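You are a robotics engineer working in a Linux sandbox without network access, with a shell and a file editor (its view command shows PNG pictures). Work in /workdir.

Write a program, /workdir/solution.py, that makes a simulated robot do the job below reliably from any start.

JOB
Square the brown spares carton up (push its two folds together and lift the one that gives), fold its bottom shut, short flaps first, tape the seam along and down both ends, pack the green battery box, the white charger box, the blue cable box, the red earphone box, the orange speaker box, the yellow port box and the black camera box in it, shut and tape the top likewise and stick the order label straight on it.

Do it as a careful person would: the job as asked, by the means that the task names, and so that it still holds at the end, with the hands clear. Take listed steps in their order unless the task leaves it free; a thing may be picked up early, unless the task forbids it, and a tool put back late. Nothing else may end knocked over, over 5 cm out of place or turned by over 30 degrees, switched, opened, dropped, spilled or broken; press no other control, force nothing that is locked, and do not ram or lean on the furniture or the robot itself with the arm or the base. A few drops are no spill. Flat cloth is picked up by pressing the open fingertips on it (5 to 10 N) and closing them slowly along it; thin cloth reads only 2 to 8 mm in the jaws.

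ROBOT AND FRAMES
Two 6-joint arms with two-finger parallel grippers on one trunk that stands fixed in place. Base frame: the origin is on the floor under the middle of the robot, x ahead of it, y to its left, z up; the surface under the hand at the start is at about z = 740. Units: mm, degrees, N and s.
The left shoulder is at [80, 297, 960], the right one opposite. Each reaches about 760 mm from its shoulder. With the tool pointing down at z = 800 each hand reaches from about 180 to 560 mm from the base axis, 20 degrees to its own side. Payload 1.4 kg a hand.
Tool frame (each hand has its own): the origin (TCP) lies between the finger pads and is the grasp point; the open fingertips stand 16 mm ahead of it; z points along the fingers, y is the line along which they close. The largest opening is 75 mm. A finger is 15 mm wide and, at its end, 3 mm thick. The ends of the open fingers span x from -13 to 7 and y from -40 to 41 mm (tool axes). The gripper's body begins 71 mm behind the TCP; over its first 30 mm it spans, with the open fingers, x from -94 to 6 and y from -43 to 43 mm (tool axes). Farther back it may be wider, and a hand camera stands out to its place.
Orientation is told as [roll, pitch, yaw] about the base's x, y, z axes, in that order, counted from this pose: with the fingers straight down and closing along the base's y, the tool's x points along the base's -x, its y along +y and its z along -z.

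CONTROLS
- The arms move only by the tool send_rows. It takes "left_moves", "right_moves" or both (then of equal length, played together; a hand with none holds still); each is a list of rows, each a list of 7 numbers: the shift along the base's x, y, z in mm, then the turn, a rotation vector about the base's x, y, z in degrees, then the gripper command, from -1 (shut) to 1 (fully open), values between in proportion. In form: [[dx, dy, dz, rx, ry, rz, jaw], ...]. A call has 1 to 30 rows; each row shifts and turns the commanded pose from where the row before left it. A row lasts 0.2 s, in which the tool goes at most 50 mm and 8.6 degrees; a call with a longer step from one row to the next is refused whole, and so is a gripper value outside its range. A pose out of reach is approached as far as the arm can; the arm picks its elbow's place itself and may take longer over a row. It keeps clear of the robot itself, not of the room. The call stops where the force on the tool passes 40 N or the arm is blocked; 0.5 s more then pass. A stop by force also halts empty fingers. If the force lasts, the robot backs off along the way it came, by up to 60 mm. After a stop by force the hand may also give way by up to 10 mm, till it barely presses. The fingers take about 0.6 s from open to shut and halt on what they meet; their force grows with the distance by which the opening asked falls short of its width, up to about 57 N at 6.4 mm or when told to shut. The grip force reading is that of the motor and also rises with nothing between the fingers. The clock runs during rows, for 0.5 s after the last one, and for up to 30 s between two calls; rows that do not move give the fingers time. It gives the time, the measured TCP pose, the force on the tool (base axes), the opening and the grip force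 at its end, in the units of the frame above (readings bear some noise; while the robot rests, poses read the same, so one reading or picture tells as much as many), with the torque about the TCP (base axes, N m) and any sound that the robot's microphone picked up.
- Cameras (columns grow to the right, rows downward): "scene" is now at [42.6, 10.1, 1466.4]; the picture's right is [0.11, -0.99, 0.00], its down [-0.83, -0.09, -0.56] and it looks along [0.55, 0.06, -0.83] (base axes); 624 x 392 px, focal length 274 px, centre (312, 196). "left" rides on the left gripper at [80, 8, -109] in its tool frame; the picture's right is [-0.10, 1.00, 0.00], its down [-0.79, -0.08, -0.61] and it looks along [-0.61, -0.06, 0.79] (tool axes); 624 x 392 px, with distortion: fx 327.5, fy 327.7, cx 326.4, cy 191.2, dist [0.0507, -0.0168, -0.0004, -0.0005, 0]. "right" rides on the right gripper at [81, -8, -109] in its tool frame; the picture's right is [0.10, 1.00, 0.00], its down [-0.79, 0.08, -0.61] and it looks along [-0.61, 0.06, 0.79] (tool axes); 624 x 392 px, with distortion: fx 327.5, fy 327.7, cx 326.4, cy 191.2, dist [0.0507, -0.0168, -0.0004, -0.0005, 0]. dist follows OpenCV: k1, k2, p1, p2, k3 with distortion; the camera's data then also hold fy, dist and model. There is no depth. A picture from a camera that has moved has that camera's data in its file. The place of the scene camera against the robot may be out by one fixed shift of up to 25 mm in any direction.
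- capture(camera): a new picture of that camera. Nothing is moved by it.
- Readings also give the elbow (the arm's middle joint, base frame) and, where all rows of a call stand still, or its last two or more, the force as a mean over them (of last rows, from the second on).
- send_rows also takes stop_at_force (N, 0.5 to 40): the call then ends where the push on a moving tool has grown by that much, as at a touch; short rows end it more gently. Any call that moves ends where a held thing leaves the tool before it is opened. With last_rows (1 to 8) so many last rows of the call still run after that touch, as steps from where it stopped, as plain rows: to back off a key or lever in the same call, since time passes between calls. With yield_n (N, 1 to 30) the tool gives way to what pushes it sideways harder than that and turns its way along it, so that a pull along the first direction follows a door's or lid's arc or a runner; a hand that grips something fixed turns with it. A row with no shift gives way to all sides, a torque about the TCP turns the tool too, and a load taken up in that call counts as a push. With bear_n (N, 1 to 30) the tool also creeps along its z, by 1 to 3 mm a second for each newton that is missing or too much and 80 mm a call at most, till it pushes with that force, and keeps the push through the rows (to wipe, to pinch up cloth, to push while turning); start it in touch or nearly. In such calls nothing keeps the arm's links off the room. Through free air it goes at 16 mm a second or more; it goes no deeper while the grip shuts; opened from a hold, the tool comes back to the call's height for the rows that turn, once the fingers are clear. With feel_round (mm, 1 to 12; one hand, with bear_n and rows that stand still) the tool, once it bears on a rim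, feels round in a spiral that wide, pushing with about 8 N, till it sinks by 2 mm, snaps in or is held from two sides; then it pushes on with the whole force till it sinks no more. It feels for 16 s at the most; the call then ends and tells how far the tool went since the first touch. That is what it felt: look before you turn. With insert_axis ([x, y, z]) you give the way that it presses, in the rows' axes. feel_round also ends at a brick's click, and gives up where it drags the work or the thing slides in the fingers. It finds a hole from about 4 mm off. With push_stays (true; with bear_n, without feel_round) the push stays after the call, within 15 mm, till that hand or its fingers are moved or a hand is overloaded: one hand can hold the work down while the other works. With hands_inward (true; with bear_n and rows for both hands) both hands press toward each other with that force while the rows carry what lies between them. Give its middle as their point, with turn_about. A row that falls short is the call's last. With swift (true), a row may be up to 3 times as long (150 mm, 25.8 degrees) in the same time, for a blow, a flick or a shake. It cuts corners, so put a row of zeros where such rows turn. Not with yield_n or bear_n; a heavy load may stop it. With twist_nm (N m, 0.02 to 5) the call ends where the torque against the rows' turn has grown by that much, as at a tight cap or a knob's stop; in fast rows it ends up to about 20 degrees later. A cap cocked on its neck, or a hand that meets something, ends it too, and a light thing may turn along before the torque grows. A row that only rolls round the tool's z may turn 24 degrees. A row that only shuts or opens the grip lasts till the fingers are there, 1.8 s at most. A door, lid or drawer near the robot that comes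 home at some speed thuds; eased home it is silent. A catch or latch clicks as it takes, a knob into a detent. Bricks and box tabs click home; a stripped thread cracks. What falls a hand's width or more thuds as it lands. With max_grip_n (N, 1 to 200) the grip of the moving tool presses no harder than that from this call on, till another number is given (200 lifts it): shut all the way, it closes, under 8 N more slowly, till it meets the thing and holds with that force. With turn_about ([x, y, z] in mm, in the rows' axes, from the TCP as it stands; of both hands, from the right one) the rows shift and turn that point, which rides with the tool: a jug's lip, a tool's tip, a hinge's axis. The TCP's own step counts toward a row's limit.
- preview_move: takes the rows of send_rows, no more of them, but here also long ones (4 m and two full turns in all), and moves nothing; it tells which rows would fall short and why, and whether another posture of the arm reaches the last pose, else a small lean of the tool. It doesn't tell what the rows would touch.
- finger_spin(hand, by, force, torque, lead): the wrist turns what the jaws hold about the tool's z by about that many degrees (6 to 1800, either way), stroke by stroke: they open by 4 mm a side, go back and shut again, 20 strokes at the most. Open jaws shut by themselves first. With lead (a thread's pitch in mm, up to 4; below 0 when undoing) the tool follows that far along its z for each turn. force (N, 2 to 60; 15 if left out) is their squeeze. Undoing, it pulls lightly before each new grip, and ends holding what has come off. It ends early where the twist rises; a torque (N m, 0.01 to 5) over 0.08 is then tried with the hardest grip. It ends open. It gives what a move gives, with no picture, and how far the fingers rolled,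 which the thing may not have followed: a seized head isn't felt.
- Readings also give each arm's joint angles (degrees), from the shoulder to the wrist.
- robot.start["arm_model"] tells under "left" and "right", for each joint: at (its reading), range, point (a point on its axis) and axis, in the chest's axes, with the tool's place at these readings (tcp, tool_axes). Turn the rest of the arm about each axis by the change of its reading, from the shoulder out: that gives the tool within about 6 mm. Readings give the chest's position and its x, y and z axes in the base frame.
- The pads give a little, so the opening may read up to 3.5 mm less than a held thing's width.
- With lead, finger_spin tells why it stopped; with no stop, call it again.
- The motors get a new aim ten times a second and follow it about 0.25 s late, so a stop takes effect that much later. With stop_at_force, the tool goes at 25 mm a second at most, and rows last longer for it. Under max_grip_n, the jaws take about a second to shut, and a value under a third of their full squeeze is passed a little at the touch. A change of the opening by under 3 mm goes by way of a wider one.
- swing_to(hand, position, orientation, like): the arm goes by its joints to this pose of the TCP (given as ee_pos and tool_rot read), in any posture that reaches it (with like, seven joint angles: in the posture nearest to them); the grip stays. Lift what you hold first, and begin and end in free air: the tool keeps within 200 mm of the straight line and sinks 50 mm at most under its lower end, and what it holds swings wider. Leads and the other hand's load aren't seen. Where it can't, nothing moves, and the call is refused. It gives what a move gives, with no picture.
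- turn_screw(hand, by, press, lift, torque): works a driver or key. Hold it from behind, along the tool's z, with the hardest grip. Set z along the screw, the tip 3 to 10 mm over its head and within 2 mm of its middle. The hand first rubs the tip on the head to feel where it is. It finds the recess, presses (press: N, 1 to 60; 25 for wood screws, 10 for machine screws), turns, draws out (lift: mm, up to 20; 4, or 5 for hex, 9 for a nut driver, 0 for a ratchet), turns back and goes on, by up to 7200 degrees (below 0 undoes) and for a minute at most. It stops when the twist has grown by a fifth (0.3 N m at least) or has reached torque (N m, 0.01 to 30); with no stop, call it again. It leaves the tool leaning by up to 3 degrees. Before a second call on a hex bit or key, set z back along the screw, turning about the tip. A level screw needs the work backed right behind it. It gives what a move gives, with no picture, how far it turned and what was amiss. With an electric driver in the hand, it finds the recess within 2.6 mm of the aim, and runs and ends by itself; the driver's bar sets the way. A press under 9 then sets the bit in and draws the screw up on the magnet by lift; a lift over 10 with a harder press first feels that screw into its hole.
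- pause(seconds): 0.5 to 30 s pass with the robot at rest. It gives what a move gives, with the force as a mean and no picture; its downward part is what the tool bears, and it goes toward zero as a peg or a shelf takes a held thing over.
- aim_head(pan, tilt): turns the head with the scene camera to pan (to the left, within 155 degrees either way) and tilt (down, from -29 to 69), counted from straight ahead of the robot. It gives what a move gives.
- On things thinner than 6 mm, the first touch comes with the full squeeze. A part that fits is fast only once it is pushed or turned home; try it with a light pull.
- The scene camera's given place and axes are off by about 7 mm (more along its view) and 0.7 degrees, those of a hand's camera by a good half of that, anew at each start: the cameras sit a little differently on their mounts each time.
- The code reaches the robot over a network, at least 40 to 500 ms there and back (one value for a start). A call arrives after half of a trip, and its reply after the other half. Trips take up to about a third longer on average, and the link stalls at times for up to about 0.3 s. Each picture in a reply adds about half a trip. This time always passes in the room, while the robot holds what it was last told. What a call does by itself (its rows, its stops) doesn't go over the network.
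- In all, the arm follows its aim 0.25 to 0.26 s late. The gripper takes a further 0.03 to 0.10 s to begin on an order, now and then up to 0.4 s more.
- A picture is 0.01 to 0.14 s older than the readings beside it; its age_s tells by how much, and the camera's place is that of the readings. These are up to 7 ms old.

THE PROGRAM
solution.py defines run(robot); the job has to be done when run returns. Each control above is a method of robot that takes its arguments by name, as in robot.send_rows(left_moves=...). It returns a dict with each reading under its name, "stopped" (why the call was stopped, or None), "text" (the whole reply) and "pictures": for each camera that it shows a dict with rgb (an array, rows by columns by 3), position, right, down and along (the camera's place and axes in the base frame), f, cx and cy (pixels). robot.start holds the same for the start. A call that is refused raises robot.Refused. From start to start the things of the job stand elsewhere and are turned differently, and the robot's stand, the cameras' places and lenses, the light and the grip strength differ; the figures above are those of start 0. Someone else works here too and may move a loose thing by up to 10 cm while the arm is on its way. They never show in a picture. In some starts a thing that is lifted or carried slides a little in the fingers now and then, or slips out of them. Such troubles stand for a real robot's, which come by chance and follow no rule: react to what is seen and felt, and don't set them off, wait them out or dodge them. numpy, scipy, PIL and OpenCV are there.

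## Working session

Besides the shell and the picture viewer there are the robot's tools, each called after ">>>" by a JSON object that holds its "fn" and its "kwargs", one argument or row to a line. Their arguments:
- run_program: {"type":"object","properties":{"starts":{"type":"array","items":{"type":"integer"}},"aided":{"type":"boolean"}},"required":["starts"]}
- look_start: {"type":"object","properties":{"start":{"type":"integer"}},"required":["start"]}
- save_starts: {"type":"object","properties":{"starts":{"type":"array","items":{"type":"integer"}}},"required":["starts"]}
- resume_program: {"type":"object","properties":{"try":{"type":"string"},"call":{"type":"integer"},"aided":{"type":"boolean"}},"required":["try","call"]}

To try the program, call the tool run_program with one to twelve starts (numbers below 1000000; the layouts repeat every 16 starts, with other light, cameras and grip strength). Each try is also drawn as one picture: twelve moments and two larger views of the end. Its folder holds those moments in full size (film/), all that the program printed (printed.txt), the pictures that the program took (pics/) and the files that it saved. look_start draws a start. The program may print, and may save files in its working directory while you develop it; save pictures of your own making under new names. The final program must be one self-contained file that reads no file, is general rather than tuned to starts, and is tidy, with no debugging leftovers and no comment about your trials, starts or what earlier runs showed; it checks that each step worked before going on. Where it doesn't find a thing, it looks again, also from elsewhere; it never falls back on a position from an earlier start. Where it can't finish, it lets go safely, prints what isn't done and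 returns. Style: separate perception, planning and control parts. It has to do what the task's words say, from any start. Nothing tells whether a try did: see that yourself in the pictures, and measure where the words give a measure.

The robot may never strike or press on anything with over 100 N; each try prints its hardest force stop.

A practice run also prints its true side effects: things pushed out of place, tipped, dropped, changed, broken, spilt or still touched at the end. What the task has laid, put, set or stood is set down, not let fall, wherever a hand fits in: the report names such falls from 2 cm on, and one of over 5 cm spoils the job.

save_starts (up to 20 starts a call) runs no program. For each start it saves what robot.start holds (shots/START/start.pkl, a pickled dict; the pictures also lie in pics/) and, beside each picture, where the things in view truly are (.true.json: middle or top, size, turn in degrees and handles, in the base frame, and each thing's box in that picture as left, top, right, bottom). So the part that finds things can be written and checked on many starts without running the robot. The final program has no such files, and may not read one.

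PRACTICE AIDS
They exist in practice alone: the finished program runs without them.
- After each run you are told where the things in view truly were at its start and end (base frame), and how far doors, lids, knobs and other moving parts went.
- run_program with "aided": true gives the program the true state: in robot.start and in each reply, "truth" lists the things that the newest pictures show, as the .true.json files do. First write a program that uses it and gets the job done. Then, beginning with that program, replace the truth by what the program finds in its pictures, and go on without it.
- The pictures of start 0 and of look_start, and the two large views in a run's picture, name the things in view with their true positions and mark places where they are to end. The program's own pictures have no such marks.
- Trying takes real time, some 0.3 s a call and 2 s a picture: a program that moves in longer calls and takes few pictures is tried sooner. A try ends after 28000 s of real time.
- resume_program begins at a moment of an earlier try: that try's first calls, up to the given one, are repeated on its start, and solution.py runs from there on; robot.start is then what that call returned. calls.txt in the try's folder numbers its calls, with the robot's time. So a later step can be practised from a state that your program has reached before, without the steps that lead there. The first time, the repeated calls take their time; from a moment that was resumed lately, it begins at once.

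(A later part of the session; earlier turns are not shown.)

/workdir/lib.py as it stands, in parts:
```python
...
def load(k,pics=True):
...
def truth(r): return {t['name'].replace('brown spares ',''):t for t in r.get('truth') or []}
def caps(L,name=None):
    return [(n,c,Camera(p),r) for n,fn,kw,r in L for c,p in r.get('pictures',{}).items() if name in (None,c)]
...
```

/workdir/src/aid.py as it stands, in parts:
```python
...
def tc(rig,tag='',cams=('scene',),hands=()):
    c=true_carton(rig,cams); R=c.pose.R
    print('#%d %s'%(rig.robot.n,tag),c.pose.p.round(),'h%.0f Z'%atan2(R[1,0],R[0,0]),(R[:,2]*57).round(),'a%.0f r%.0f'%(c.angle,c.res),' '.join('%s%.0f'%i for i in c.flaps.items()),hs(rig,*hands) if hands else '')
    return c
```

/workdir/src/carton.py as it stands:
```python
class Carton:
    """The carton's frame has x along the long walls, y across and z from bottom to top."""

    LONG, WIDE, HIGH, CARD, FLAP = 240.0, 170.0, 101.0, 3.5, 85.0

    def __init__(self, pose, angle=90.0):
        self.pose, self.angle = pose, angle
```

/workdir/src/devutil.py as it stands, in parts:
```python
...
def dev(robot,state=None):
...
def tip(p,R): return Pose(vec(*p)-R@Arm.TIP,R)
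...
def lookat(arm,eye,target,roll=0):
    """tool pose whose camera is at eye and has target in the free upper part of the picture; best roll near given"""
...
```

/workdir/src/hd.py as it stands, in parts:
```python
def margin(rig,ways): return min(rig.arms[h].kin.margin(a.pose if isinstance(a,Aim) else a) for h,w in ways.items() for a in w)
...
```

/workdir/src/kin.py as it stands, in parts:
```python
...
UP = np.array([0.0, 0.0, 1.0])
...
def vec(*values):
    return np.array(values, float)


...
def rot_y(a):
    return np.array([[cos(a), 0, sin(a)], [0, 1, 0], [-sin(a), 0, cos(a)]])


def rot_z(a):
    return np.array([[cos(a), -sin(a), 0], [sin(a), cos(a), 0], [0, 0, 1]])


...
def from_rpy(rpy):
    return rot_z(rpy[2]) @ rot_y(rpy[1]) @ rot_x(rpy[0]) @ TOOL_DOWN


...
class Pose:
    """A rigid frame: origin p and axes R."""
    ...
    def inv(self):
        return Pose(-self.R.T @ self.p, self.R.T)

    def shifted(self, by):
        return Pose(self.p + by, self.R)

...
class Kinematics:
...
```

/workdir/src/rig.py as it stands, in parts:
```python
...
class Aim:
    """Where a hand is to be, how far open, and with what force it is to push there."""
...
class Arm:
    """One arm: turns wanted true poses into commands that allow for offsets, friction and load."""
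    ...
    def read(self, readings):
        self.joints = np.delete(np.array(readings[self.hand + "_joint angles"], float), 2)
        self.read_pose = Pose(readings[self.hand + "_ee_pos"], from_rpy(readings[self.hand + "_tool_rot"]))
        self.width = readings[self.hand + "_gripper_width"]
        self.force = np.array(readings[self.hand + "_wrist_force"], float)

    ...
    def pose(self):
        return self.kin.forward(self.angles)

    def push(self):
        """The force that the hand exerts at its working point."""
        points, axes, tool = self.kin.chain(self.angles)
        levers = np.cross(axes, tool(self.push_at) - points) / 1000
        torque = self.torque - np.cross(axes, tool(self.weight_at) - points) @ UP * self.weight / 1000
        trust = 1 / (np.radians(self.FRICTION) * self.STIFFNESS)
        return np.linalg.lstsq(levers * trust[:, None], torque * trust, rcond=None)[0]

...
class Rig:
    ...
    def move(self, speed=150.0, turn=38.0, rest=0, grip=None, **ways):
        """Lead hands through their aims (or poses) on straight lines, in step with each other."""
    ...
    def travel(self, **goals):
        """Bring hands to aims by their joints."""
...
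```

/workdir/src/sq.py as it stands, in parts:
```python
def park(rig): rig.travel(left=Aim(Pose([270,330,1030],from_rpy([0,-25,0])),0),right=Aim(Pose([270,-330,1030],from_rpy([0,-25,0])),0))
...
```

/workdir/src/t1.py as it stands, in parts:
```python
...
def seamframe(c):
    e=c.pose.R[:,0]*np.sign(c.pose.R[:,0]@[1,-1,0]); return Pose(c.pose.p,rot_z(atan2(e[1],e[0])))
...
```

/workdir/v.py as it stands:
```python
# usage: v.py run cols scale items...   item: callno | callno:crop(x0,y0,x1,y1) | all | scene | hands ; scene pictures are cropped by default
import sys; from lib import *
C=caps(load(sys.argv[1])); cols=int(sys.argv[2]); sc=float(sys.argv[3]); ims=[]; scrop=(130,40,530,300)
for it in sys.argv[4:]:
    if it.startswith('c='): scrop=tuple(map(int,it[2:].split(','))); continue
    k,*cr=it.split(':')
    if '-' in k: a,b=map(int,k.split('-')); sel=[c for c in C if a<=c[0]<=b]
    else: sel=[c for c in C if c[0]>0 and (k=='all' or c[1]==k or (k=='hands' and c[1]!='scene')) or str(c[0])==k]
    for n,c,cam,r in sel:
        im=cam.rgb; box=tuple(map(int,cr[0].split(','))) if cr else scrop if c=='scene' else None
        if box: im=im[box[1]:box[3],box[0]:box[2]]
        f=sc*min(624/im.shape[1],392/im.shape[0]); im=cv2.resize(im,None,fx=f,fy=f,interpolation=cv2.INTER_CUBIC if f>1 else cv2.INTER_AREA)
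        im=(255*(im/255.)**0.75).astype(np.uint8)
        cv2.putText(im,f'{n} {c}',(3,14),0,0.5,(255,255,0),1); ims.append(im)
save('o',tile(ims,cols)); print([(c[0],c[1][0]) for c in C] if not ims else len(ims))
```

View /workdir/pics/o.png

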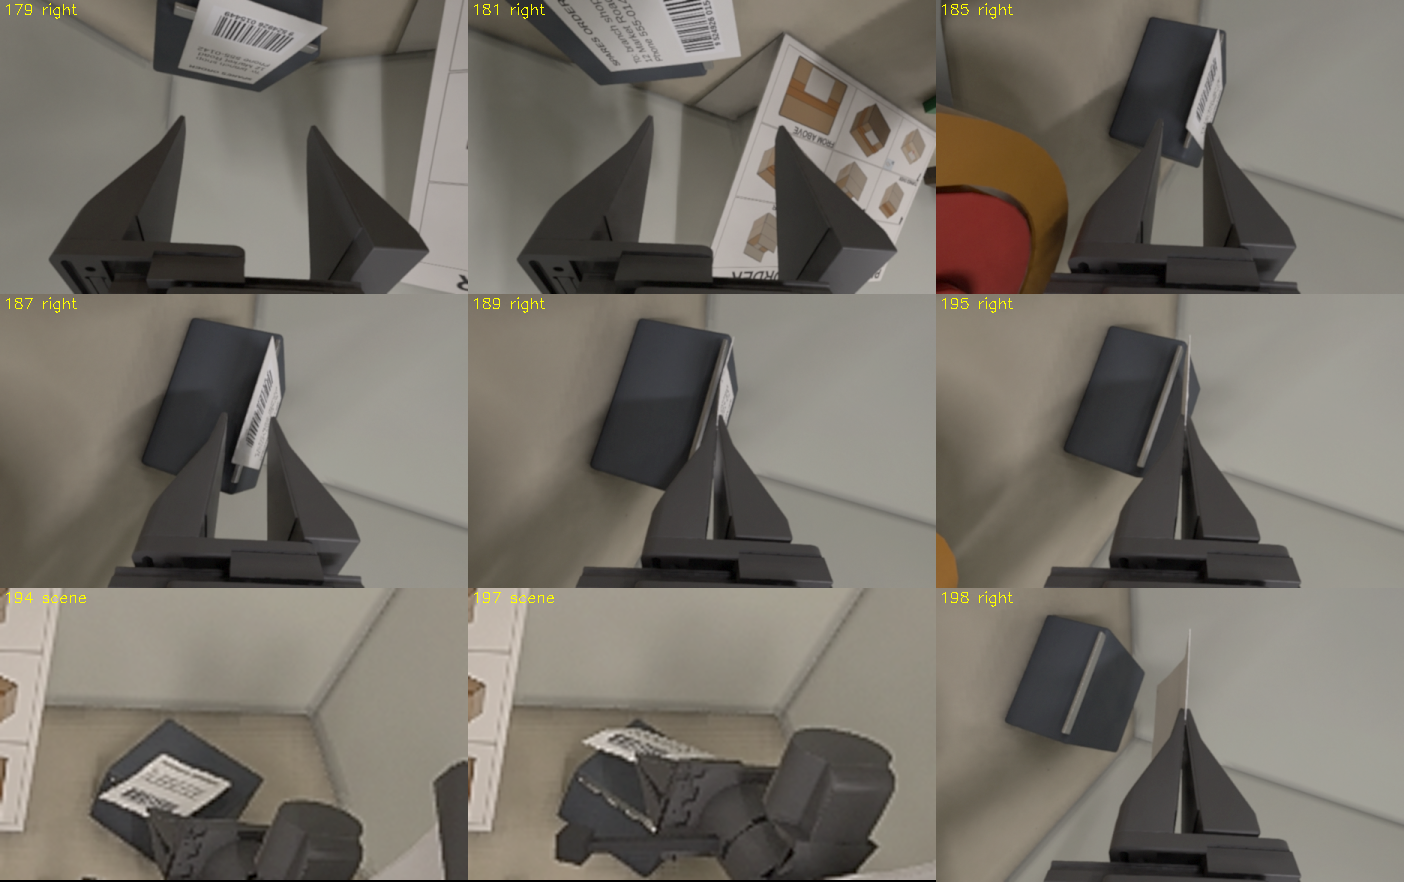

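```bash
cd /workdir
timeout 100 python3 -c "
from lib import *
out=[]
for run in (4,31,30,29):
  for n,c,cam,r in caps(load(run)):
    t=truth(r).get('carton leaflet')
    if t: print(run,n,c,t)
" | head -5;  python3 v.py 4 5 0.45 hands
```

```text
4 44 right {'name': 'carton leaflet', 'centre': [822.0, -18.0, 873.0], 'size': [420.0, 193.0, 265.0], 'yaw': -92.0, 'tilt': 0, 'foot_top_z': [740.0, 1005.0]}
20
```

View /workdir/pics/o.png

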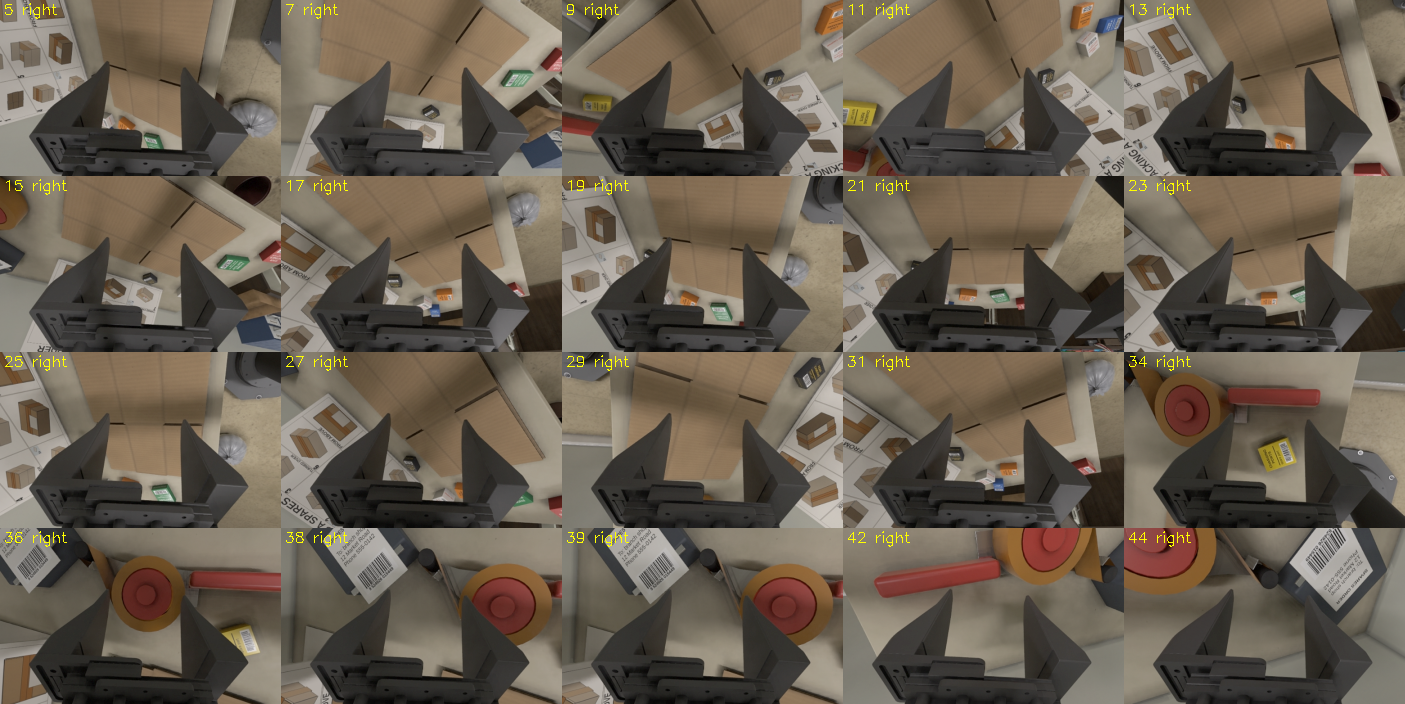

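```bash
cd /workdir && cat > src/e15.py <<'EOF'
def run(robot):
    robot,rig=dev(robot); R=rig.right
    Lb=Pose([651,-319,815],rot_z(-44)); S=seamframe(tc(rig)); Lc=S@Pose([0,-42,54])
    def st(tag,cams=('right',),F=Lc):
        T={}
        for c in cams: T={t['name']:t for t in robot.capture(camera=c)['truth']}.get('order label',T)
        print(robot.n,tag,T and F.inv()(T['centre']),[T.get(k) for k in('yaw','tilt','foot_top_z')],F.inv()(R.pose(Arm.TIP)),R.push(),R.width)
    rig.travel(left=Aim(lookat(rig.left,vec(520,170,960),vec(690,20,830)).shifted(UP*0),75)) if 0 else 0
    def G(F,dip,back=0,z=0,x=0):
        Rr=F.R@rot_y(dip)@rot_z(45)@from_rpy([0,-90,0])@rot_z(90); return tip(F([-41+x,-14,z])-Rr[:,2]*back,Rr)
    print([round(R.kin.margin(p)) for p in (G(Lb,15),G(Lc,15),G(Lc,35))])
    rig.travel(right=Aim(G(Lb,15,50,120),26)); rig.move(right=G(Lb,15,50,-5),speed=80)
    rig.move(right=G(Lb,15,0,-2),speed=30,rest=1); rig.move(right=Aim(G(Lb,15,0,6),0),rest=3); st('shut',F=Lb)
    rig.move(right=[G(Lb,15,0,30),G(Lb,5,0,200,-50)],speed=80); 
    rig.travel(right=G(Lc,5,0,90)); st('over',('scene','right'))
    RL=S.R@from_rpy([-35,-25,0]); LT=lambda x,y,z,f=0:Aim(tip(Lc([x,y,z]),RL),0,-UP*f)
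    rig.travel(left=LT(45,60,60))
    rig.move(right=G(Lc,10,0,55,12),speed=40); st('55')
    rig.move(right=G(Lc,15,0,40,9),speed=40); st('40')
    rig.move(right=G(Lc,22,0,25,4),speed=40); st('25',('scene','right'))
    rig.move(left=[LT(42,0,25),LT(42,0,4),LT(42,0,3,5)],speed=50,rest=2); st('pressed')
    rig.move(right=G(Lc,30,0,18,3),speed=40); st('18')
    rig.move(right=Aim(G(Lc,30,0,18,3),14),rest=3); st('open')
    rig.move(right=G(Lc,30,25,18,3),speed=25); st('back')
    rig.move(right=G(Lc,30,70,30,3),speed=40); st('back',('scene','right'))
    rig.move(left=LT(-48,0,3,4),speed=40); st('wiped',('scene','right'))
    rig.move(left=[LT(-48,0,3),LT(-48,20,70)],speed=60); park(rig); st('end',('scene',)); tc(rig)
EOF
bash mk.sh state.py carton.py aid.py sq.py hd.py gun0.py t1.py t2.py e15.py
```

```text
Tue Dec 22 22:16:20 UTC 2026
```

>>> {"fn": "resume_program", "kwargs": {
  "try": "030_start8",
  "call": 177,
  "aided": true
}}

```text
start 8: the program crashed; ended at 441 s after 24 calls; force stops 0; side effects: pk label is still touched; picture: runs/032_start8/film.png
truly, at the start (base frame, mm): brown spares carton middle [387.0, 98.0, 742.0], turned -89.0 degrees; green battery box middle [584.0, 106.0, 749.0], turned -150.0 degrees; brown spares carton inside top [342.0, 97.0, 828.0], turned -89.0 degrees; white charger box middle [265.0, 300.0, 757.0], turned -74.0 degrees; blue cable box middle [436.0, 268.0, 752.0], turned -98.0 degrees; red earphone box middle [364.0, 380.0, 754.0], turned -163.0 degrees; orange speaker box middle [585.0, 222.0, 753.0], turned 178.0 degrees; yellow port box middle [310.0, -267.0, 750.0], turned -60.0 degrees; black camera box middle [575.0, 364.0, 751.0], turned 25.0 degrees; order label middle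 [651.0, -319.0, 815.0], turned -134.0 degrees; brown spares carton back bottom flap middle [295.0, -73.0, 752.0], turned to 0.0 degrees (shut 90.0, open 0.0); brown spares carton front bottom flap middle [293.0, 96.0, 742.0], turned to 0.0 degrees (shut 90.0, open 0.0); brown spares carton back wall middle [389.0, -72.0, 752.0], turned to 178.0 degrees (shut 90.0, open 0.0); brown spares carton left bottom flap middle [296.0, 132.0, 749.0], turned to 0.0 degrees (shut 90.0, open 0.0); brown spares carton left wall middle [386.0, 133.0, 749.0], turned to 2.0 degrees (shut 90.0, open 0.0); brown spares carton back top flap middle [482.0, -71.0, 752.0], turned to 0.0 degrees (shut 90.0, open 0.0)
truly, at the end (base frame, mm): brown spares carton middle [356.0, -64.0, 876.0], turned -25.0 degrees; green battery box middle [584.0, 106.0, 749.0], turned -150.0 degrees; brown spares carton inside top [392.0, 15.0, 921.0], turned -25.0 degrees; white charger box middle [265.0, 300.0, 757.0], turned -74.0 degrees; blue cable box middle [436.0, 268.0, 752.0], turned -98.0 degrees; red earphone box middle [364.0, 380.0, 754.0], turned -163.0 degrees; orange speaker box middle [585.0, 222.0, 753.0], turned 178.0 degrees; yellow port box middle [310.0, -267.0, 750.0], turned -60.0 degrees; black camera box middle [575.0, 364.0, 751.0], turned 25.0 degrees; order label middle [376.0, -20.0, 936.0], turned -114.0 degrees; brown spares carton front bottom flap middle [374.0, -25.0, 927.0], turned to 90.2 degrees (shut 90.0, open 0.0); brown spares carton left bottom flap middle [323.0, 45.0, 922.0], turned to 91.9 degrees (shut 90.0, open 0.0); brown spares carton back bottom flap middle [416.0, 52.0, 927.0], turned to 90.3 degrees (shut 90.0, open 0.0); brown spares carton left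 wall middle [284.0, 64.0, 876.0], turned to 87.9 degrees (shut 90.0, open 0.0); brown spares carton back wall middle [434.0, 91.0, 876.0], turned to 92.1 degrees (shut 90.0, open 0.0); brown spares carton front top flap middle [356.0, -63.0, 783.0], turned to 1.9 degrees (shut 90.0, open 0.0)
truly, parts that move: brown spares carton back bottom flap turns from 90 (shut) to 0 (open) degrees: 0 at the start, 0 to 90.3 on the way, 90.3 at the end; brown spares carton front bottom flap turns from 90 (shut) to 0 (open) degrees: 0 at the start, 0 to 90.2 on the way, 90.2 at the end; brown spares carton back wall turns from 90 (shut) to 0 (open) degrees: 178 at the start, 92.1 to 178 on the way, 92.1 at the end; brown spares carton left bottom flap turns from 90 (shut) to 0 (open) degrees: 0 at the start, 0 to 91.9 on the way, 91.9 at the end; brown spares carton left wall turns from 90 (shut) to 0 (open) degrees: 2 at the start, 2 to 87.9 on the way, 87.9 at the end; brown spares carton back top flap turns from 90 (shut) to 0 (open) degrees: 0 at the start, 0 to 0 on the way, 0 at the end; brown spares carton right wall turns from 90 (shut) to 0 (open) degrees: 87.9 at the start, 87.9 to 87.9 on the way, 87.9 at the end; brown spares carton right bottom flap turns from 90 (shut) to 0 (open) degrees: 92.8 at the start, 92.8 to 92.8 on the way, 92.8 at the end
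#178  [395.  14. 876.] h155 Z [  0.  -0. -57.] a88 r1 bb90 fb90 lb92 
[8, 9, -9]
183 shut [-2.2 -2.1  5. ] [-134.0, 0, [815.0, 825.0]] [-39.5 -15.5  12.3] [ 0.1  0.3 -1.3] 0.2
187 over [-6.   1.8 72.8] [-115.0, 21, [986.0, 1020.0]] [-43.7 -14.9  91.7] [ 4.1  2.6 -0.7] 0.2
190 55 [ 0.7  3.8 25.8] [-114.0, 26, [933.0, 979.0]] [-32.3 -14.   48.2] [ 4.9  3.  -1.1] 0.2
192 40 [ 0.7  3.8 18.8] [-114.0, 23, [929.0, 968.0]] [-34.7 -14.1  37.7] [ 5.   3.2 -2. ] 0.2
195 25 [-0.2  3.4 13.8] [-114.0, 16, [929.0, 959.0]] [-38.5 -12.8  30.5] [ 4.3  2.9 -2.3] 0.2
197 pressed [-1.5  3.9 13.8] [-115.0, 24, [929.0, 959.0]] [-39.3 -12.8  27.2] [ 4.3  2.8 -1.7] 0.2
199 18 [-2.4  3.4 10.8] [-114.0, 10, [929.0, 953.0]] [-38.8 -13.5  20.9] [ 5.9  5.  -3.8] 0.2
201 open [-3.3  3.   5.8] [-114.0, 9, [929.0, 943.0]] [-42.5 -12.5  16.6] [ 2.5  1.5 -1.7] 14.1
Traceback (most recent call last):
  File "solution.py", line 652, in run
    rig.move(right=G(Lc,30,25,18,3),speed=25); st('back')
    ~~~~~~~~^^^^^^^^^^^^^^^^^^^^^^^^^^^^^^^^^
  File "solution.py", line 325, in move
    return self.play({hand: track + track[-1:] * rest for hand, track in tracks.items()}, **options)
           ~~~~~~~~~^^^^^^^^^^^^^^^^^^^^^^^^^^^^^^^^^^^^^^^^^^^^^^^^^^^^^^^^^^^^^^^^^^^^^^^^^^^^^^^^
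  File "solution.py", line 293, in play
    steps = [self.arms[hand].rows_to(aim) for hand, aim in zip(tracks, aims)]
             ~~~~~~~~~~~~~~~~~~~~~~~^^^^^
  File "solution.py", line 264, in rows_to
    raise Failed(f"the {self.hand} hand cannot reach {np.round(aim.pose.p)} {q}")
<run_path>.Failed: the right hand cannot reach [302. -34. 964.] [ 55.4 -15.4 163.9 -34.7 118.8 124.2]
```

```bash
cd /workdir && cat > a9.py <<'EOF'
from lib import *
K=Kinematics('right')
def G(F,dip,skew,back=0,z=0):
    Rr=F.R@rot_y(dip)@rot_z(skew)@from_rpy([0,-90,0])@rot_z(-90); return Pose(F([-41,-14,z])-Rr[:,2]*back-Rr@vec(-3,0,16),Rr)
for skew in (20,30,45,60):
    print('skew',skew,[round(min(K.margin(G(Pose([x,y,815],rot_z(a+90)),15,skew,b,z)) for b,z in((0,0),(50,0),(0,40)))) for x,y,a in ((635,-394,-132),(682,-482,-143),(728,-431,-120),(749,-395,-138),(790,-490,-130))])
    for cx in (390,470):
        print('   ',cx,[(s,n,round(min(K.margin(G(Pose([cx,-20,848],rot_z(-28))@Pose([s,n,0]),d,skew,b,z)) for d,b,z in((5,0,90),(30,0,18),(30,45,25))))) for s in(0,35) for n in(-42,0,42)])
EOF
timeout 100 python3 a9.py
python3 - <<'EOF'
s=open('/workdir/src/e15.py').read()
s=s.replace("@rot_z(90); return","@rot_z(-90); return").replace("G(Lc,30,70,30,3)","G(Lc,30,45,30,3)").replace("Lc=S@Pose([0,-42,54])","Lc=S@Pose([25,-42,54])")
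s+="    rig.travel(right=Aim(lookat(R,vec(480,-120,1060),vec(700,-20,830)),75)); robot.capture(camera='right')\n"
open('/workdir/src/e15.py','w').write(s)
EOF
bash mk.sh state.py carton.py aid.py sq.py hd.py gun0.py t1.py t2.py e15.py
```

```text
skew 20 [14, 28, 24, 40, 36]
    390 [(0, -42, 8), (0, 0, 9), (0, 42, 10), (35, -42, 13), (35, 0, 14), (35, 42, 14)]
    470 [(0, -42, 19), (0, 0, 19), (0, 42, 19), (35, -42, 25), (35, 0, 24), (35, 42, 24)]
skew 30 [6, 20, 22, 31, 35]
    390 [(0, -42, 17), (0, 0, 19), (0, 42, 20), (35, -42, 16), (35, 0, 21), (35, 42, 25)]
    470 [(0, -42, 18), (0, 0, 24), (0, 42, 30), (35, -42, 17), (35, 0, 23), (35, 42, 29)]
skew 45 [-1, 12, 24, 21, 34]
    390 [(0, -42, 3), (0, 0, 9), (0, 42, 15), (35, -42, 2), (35, 0, 8), (35, 42, 14)]
    470 [(0, -42, 7), (0, 0, 13), (0, 42, 19), (35, -42, 7), (35, 0, 13), (35, 42, 19)]
skew 60 [-1, 9, 30, 17, 33]
    390 [(0, -42, -9), (0, 0, -2), (0, 42, 5), (35, -42, -9), (35, 0, -2), (35, 42, 5)]
    470 [(0, -42, -2), (0, 0, 5), (0, 42, 11), (35, -42, 0), (35, 0, 6), (35, 42, 12)]
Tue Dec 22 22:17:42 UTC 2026
```

>>> {"fn": "resume_program", "kwargs": {
  "try": "030_start8",
  "call": 177,
  "aided": true
}}

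```text
start 8: the program ran to its end; ended at 459 s after 38 calls; force stops 0; side effects: none; picture: runs/033_start8/film.png
truly, at the start (base frame, mm): brown spares carton middle [387.0, 98.0, 742.0], turned -89.0 degrees; green battery box middle [584.0, 106.0, 749.0], turned -150.0 degrees; brown spares carton inside top [342.0, 97.0, 828.0], turned -89.0 degrees; white charger box middle [265.0, 300.0, 757.0], turned -74.0 degrees; blue cable box middle [436.0, 268.0, 752.0], turned -98.0 degrees; red earphone box middle [364.0, 380.0, 754.0], turned -163.0 degrees; orange speaker box middle [585.0, 222.0, 753.0], turned 178.0 degrees; yellow port box middle [310.0, -267.0, 750.0], turned -60.0 degrees; black camera box middle [575.0, 364.0, 751.0], turned 25.0 degrees; order label middle [651.0, -319.0, 815.0], turned -134.0 degrees; brown spares carton back bottom flap middle [295.0, -73.0, 752.0], turned to 0.0 degrees (shut 90.0, open 0.0); brown spares carton front bottom flap middle [293.0, 96.0, 742.0], turned to 0.0 degrees (shut 90.0, open 0.0); brown spares carton back wall middle [389.0, -72.0, 752.0], turned to 178.0 degrees (shut 90.0, open 0.0); brown spares carton left bottom flap middle [296.0, 132.0, 749.0], turned to 0.0 degrees (shut 90.0, open 0.0); brown spares carton left wall middle [386.0, 133.0, 749.0], turned to 2.0 degrees (shut 90.0, open 0.0); brown spares carton back top flap middle [482.0, -71.0, 752.0], turned to 0.0 degrees (shut 90.0, open 0.0)
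truly, at the end (base frame, mm): brown spares carton middle [288.0, -26.0, 876.0], turned -27.0 degrees; green battery box middle [584.0, 106.0, 749.0], turned -150.0 degrees; brown spares carton inside top [327.0, 52.0, 921.0], turned -27.0 degrees; white charger box middle [265.0, 300.0, 757.0], turned -74.0 degrees; blue cable box middle [436.0, 268.0, 752.0], turned -98.0 degrees; red earphone box middle [364.0, 380.0, 754.0], turned -163.0 degrees; orange speaker box middle [585.0, 222.0, 753.0], turned 178.0 degrees; yellow port box middle [310.0, -267.0, 750.0], turned -60.0 degrees; black camera box middle [575.0, 364.0, 751.0], turned 25.0 degrees; order label middle [332.0, 2.0, 929.0], turned -117.0 degrees; brown spares carton right wall middle [439.0, -5.0, 876.0], turned to 87.9 degrees (shut 90.0, open 0.0); brown spares carton right bottom flap middle [401.0, 16.0, 921.0], turned to 92.8 degrees (shut 90.0, open 0.0); brown spares carton right top flap middle [438.0, -5.0, 787.0], turned to 0.0 degrees (shut 90.0, open 0.0); carton leaflet middle [744.0, 24.0, 873.0], turned -91.0 degrees; brown spares carton back bottom flap middle [353.0, 88.0, 927.0], turned to 90.2 degrees (shut 90.0, open 0.0); brown spares carton left bottom flap middle [259.0, 85.0, 922.0], turned to 91.9 degrees (shut 90.0, open 0.0)
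truly, parts that move: brown spares carton back bottom flap turns from 90 (shut) to 0 (open) degrees: 0 at the start, 0 to 90.3 on the way, 90.2 at the end; brown spares carton front bottom flap turns from 90 (shut) to 0 (open) degrees: 0 at the start, 0 to 90.2 on the way, 90.2 at the end; brown spares carton back wall turns from 90 (shut) to 0 (open) degrees: 178 at the start, 92.1 to 178 on the way, 92.1 at the end; brown spares carton left bottom flap turns from 90 (shut) to 0 (open) degrees: 0 at the start, 0 to 91.9 on the way, 91.9 at the end; brown spares carton left wall turns from 90 (shut) to 0 (open) degrees: 2 at the start, 2 to 87.9 on the way, 87.9 at the end; brown spares carton back top flap turns from 90 (shut) to 0 (open) degrees: 0 at the start, -0.5 to 0 on the way, -0.5 at the end; brown spares carton right wall turns from 90 (shut) to 0 (open) degrees: 87.9 at the start, 87.9 to 87.9 on the way, 87.9 at the end; brown spares carton right bottom flap turns from 90 (shut) to 0 (open) degrees: 92.8 at the start, 92.8 to 92.8 on the way, 92.8 at the end
#178  [395.  14. 876.] h155 Z [  0.  -0. -57.] a88 r1 bb90 fb90 lb92 
[10, 22, 29]
183 shut [0. 0. 6.] [-134.0, 3, [815.0, 827.0]] [-42.2 -10.4  13.9] [ 1.1 -0.5 -1.1] 0.4
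187 over [-2.5 -2.8 71.8] [-116.0, 22, [984.0, 1020.0]] [-44.8 -13.7  89.5] [4.1 0.8 0.7] 0.4
190 55 [ 6.5 -0.8 30.8] [-115.0, 26, [938.0, 984.0]] [-32.2 -13.2  51.7] [3.6 0.8 0.3] 0.4
192 40 [ 3.4  1.1 19.8] [-115.0, 25, [929.0, 972.0]] [-35.3 -11.8  42.4] [ 3.5  0.6 -0.9] 0.4
195 25 [ 1.6  0.2 12.8] [-114.0, 14, [929.0, 958.0]] [-40.1 -11.1  29.7] [ 3.   0.4 -1.6] 0.4
197 pressed [ 1.6  0.2 12.8] [-115.0, 22, [929.0, 958.0]] [-40.5 -11.9  25.1] [ 2.3  0.2 -0.3] 0.4
199 18 [ 1.6  0.2 10.8] [-115.0, 9, [929.0, 954.0]] [-40.4 -11.8  23.6] [ 4.6  1.3 -2.6] 0.4
201 open [-0.7  0.3  7.8] [-115.0, 9, [929.0, 948.0]] [-40.3 -12.1  20.5] [ 2.3  0.5 -0.9] 14.2
203 back [0.3 0.7 8.8] [-115.0, 9, [929.0, 949.0]] [-54.7 -31.2  29.1] [ 2.4  0.9 -0.4] 14.2
206 back [-1.6 -0.1  1.8] [-115.0, 7, [929.0, 935.0]] [-67.8 -45.5  47.9] [ 3.9  1.2 -1.6] 14.2
209 wiped [-76.6   5.1  -0.2] [-117.0, 2, [929.0, 931.0]] [-67.6 -46.3  47.9] [ 4.3  1.4 -1.6] 14.2
212 end [-77.5   4.7  -1.2] [-117.0, 0, [929.0, 930.0]] [  12.4 -317.3   89.3] [ 0.3 -0.4 -1.5] 0.2
#213  [330.  50. 876.] h153 Z [  0.  -0. -57.] a88 r0 bb90 fb90 lb92
```

```bash
cd /workdir; ls; ls src; wc -l src/*.py
```

```text
__pycache__
a1.py
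a2.py
a3.py
a4.py
a5.py
a6.py
a7.py
a8.py
a9.py
fitkin.py
lib.py
mk.sh
mont.py
pics
runs
shots
solution.py
src
st.py
start0
v.py
aid.py
base0.py
cam.py
carton.py
devlog.py
devutil.py
e1.py
e10.py
e11.py
e12.py
e13.py
e14.py
e15.py
e2.py
e3.py
e4.py
e5.py
e6.py
e7.py
e8.py
e9.py
geo.py
gun0.py
hd.py
kin.py
rig.py
sq.py
state.py
t1.py
t2.py
   24 src/aid.py
   26 src/base0.py
   35 src/cam.py
    7 src/carton.py
   37 src/devlog.py
   53 src/devutil.py
   26 src/e1.py
   10 src/e10.py
   41 src/e11.py
    8 src/e12.py
   24 src/e13.py
   21 src/e14.py
   28 src/e15.py
   50 src/e2.py
   45 src/e3.py
   20 src/e4.py
   22 src/e5.py
   31 src/e6.py
   25 src/e7.py
   31 src/e8.py
   25 src/e9.py
   44 src/geo.py
    4 src/gun0.py
   49 src/hd.py
  146 src/kin.py
  165 src/rig.py
   35 src/sq.py
    3 src/state.py
   37 src/t1.py
   33 src/t2.py
 1105 total
```

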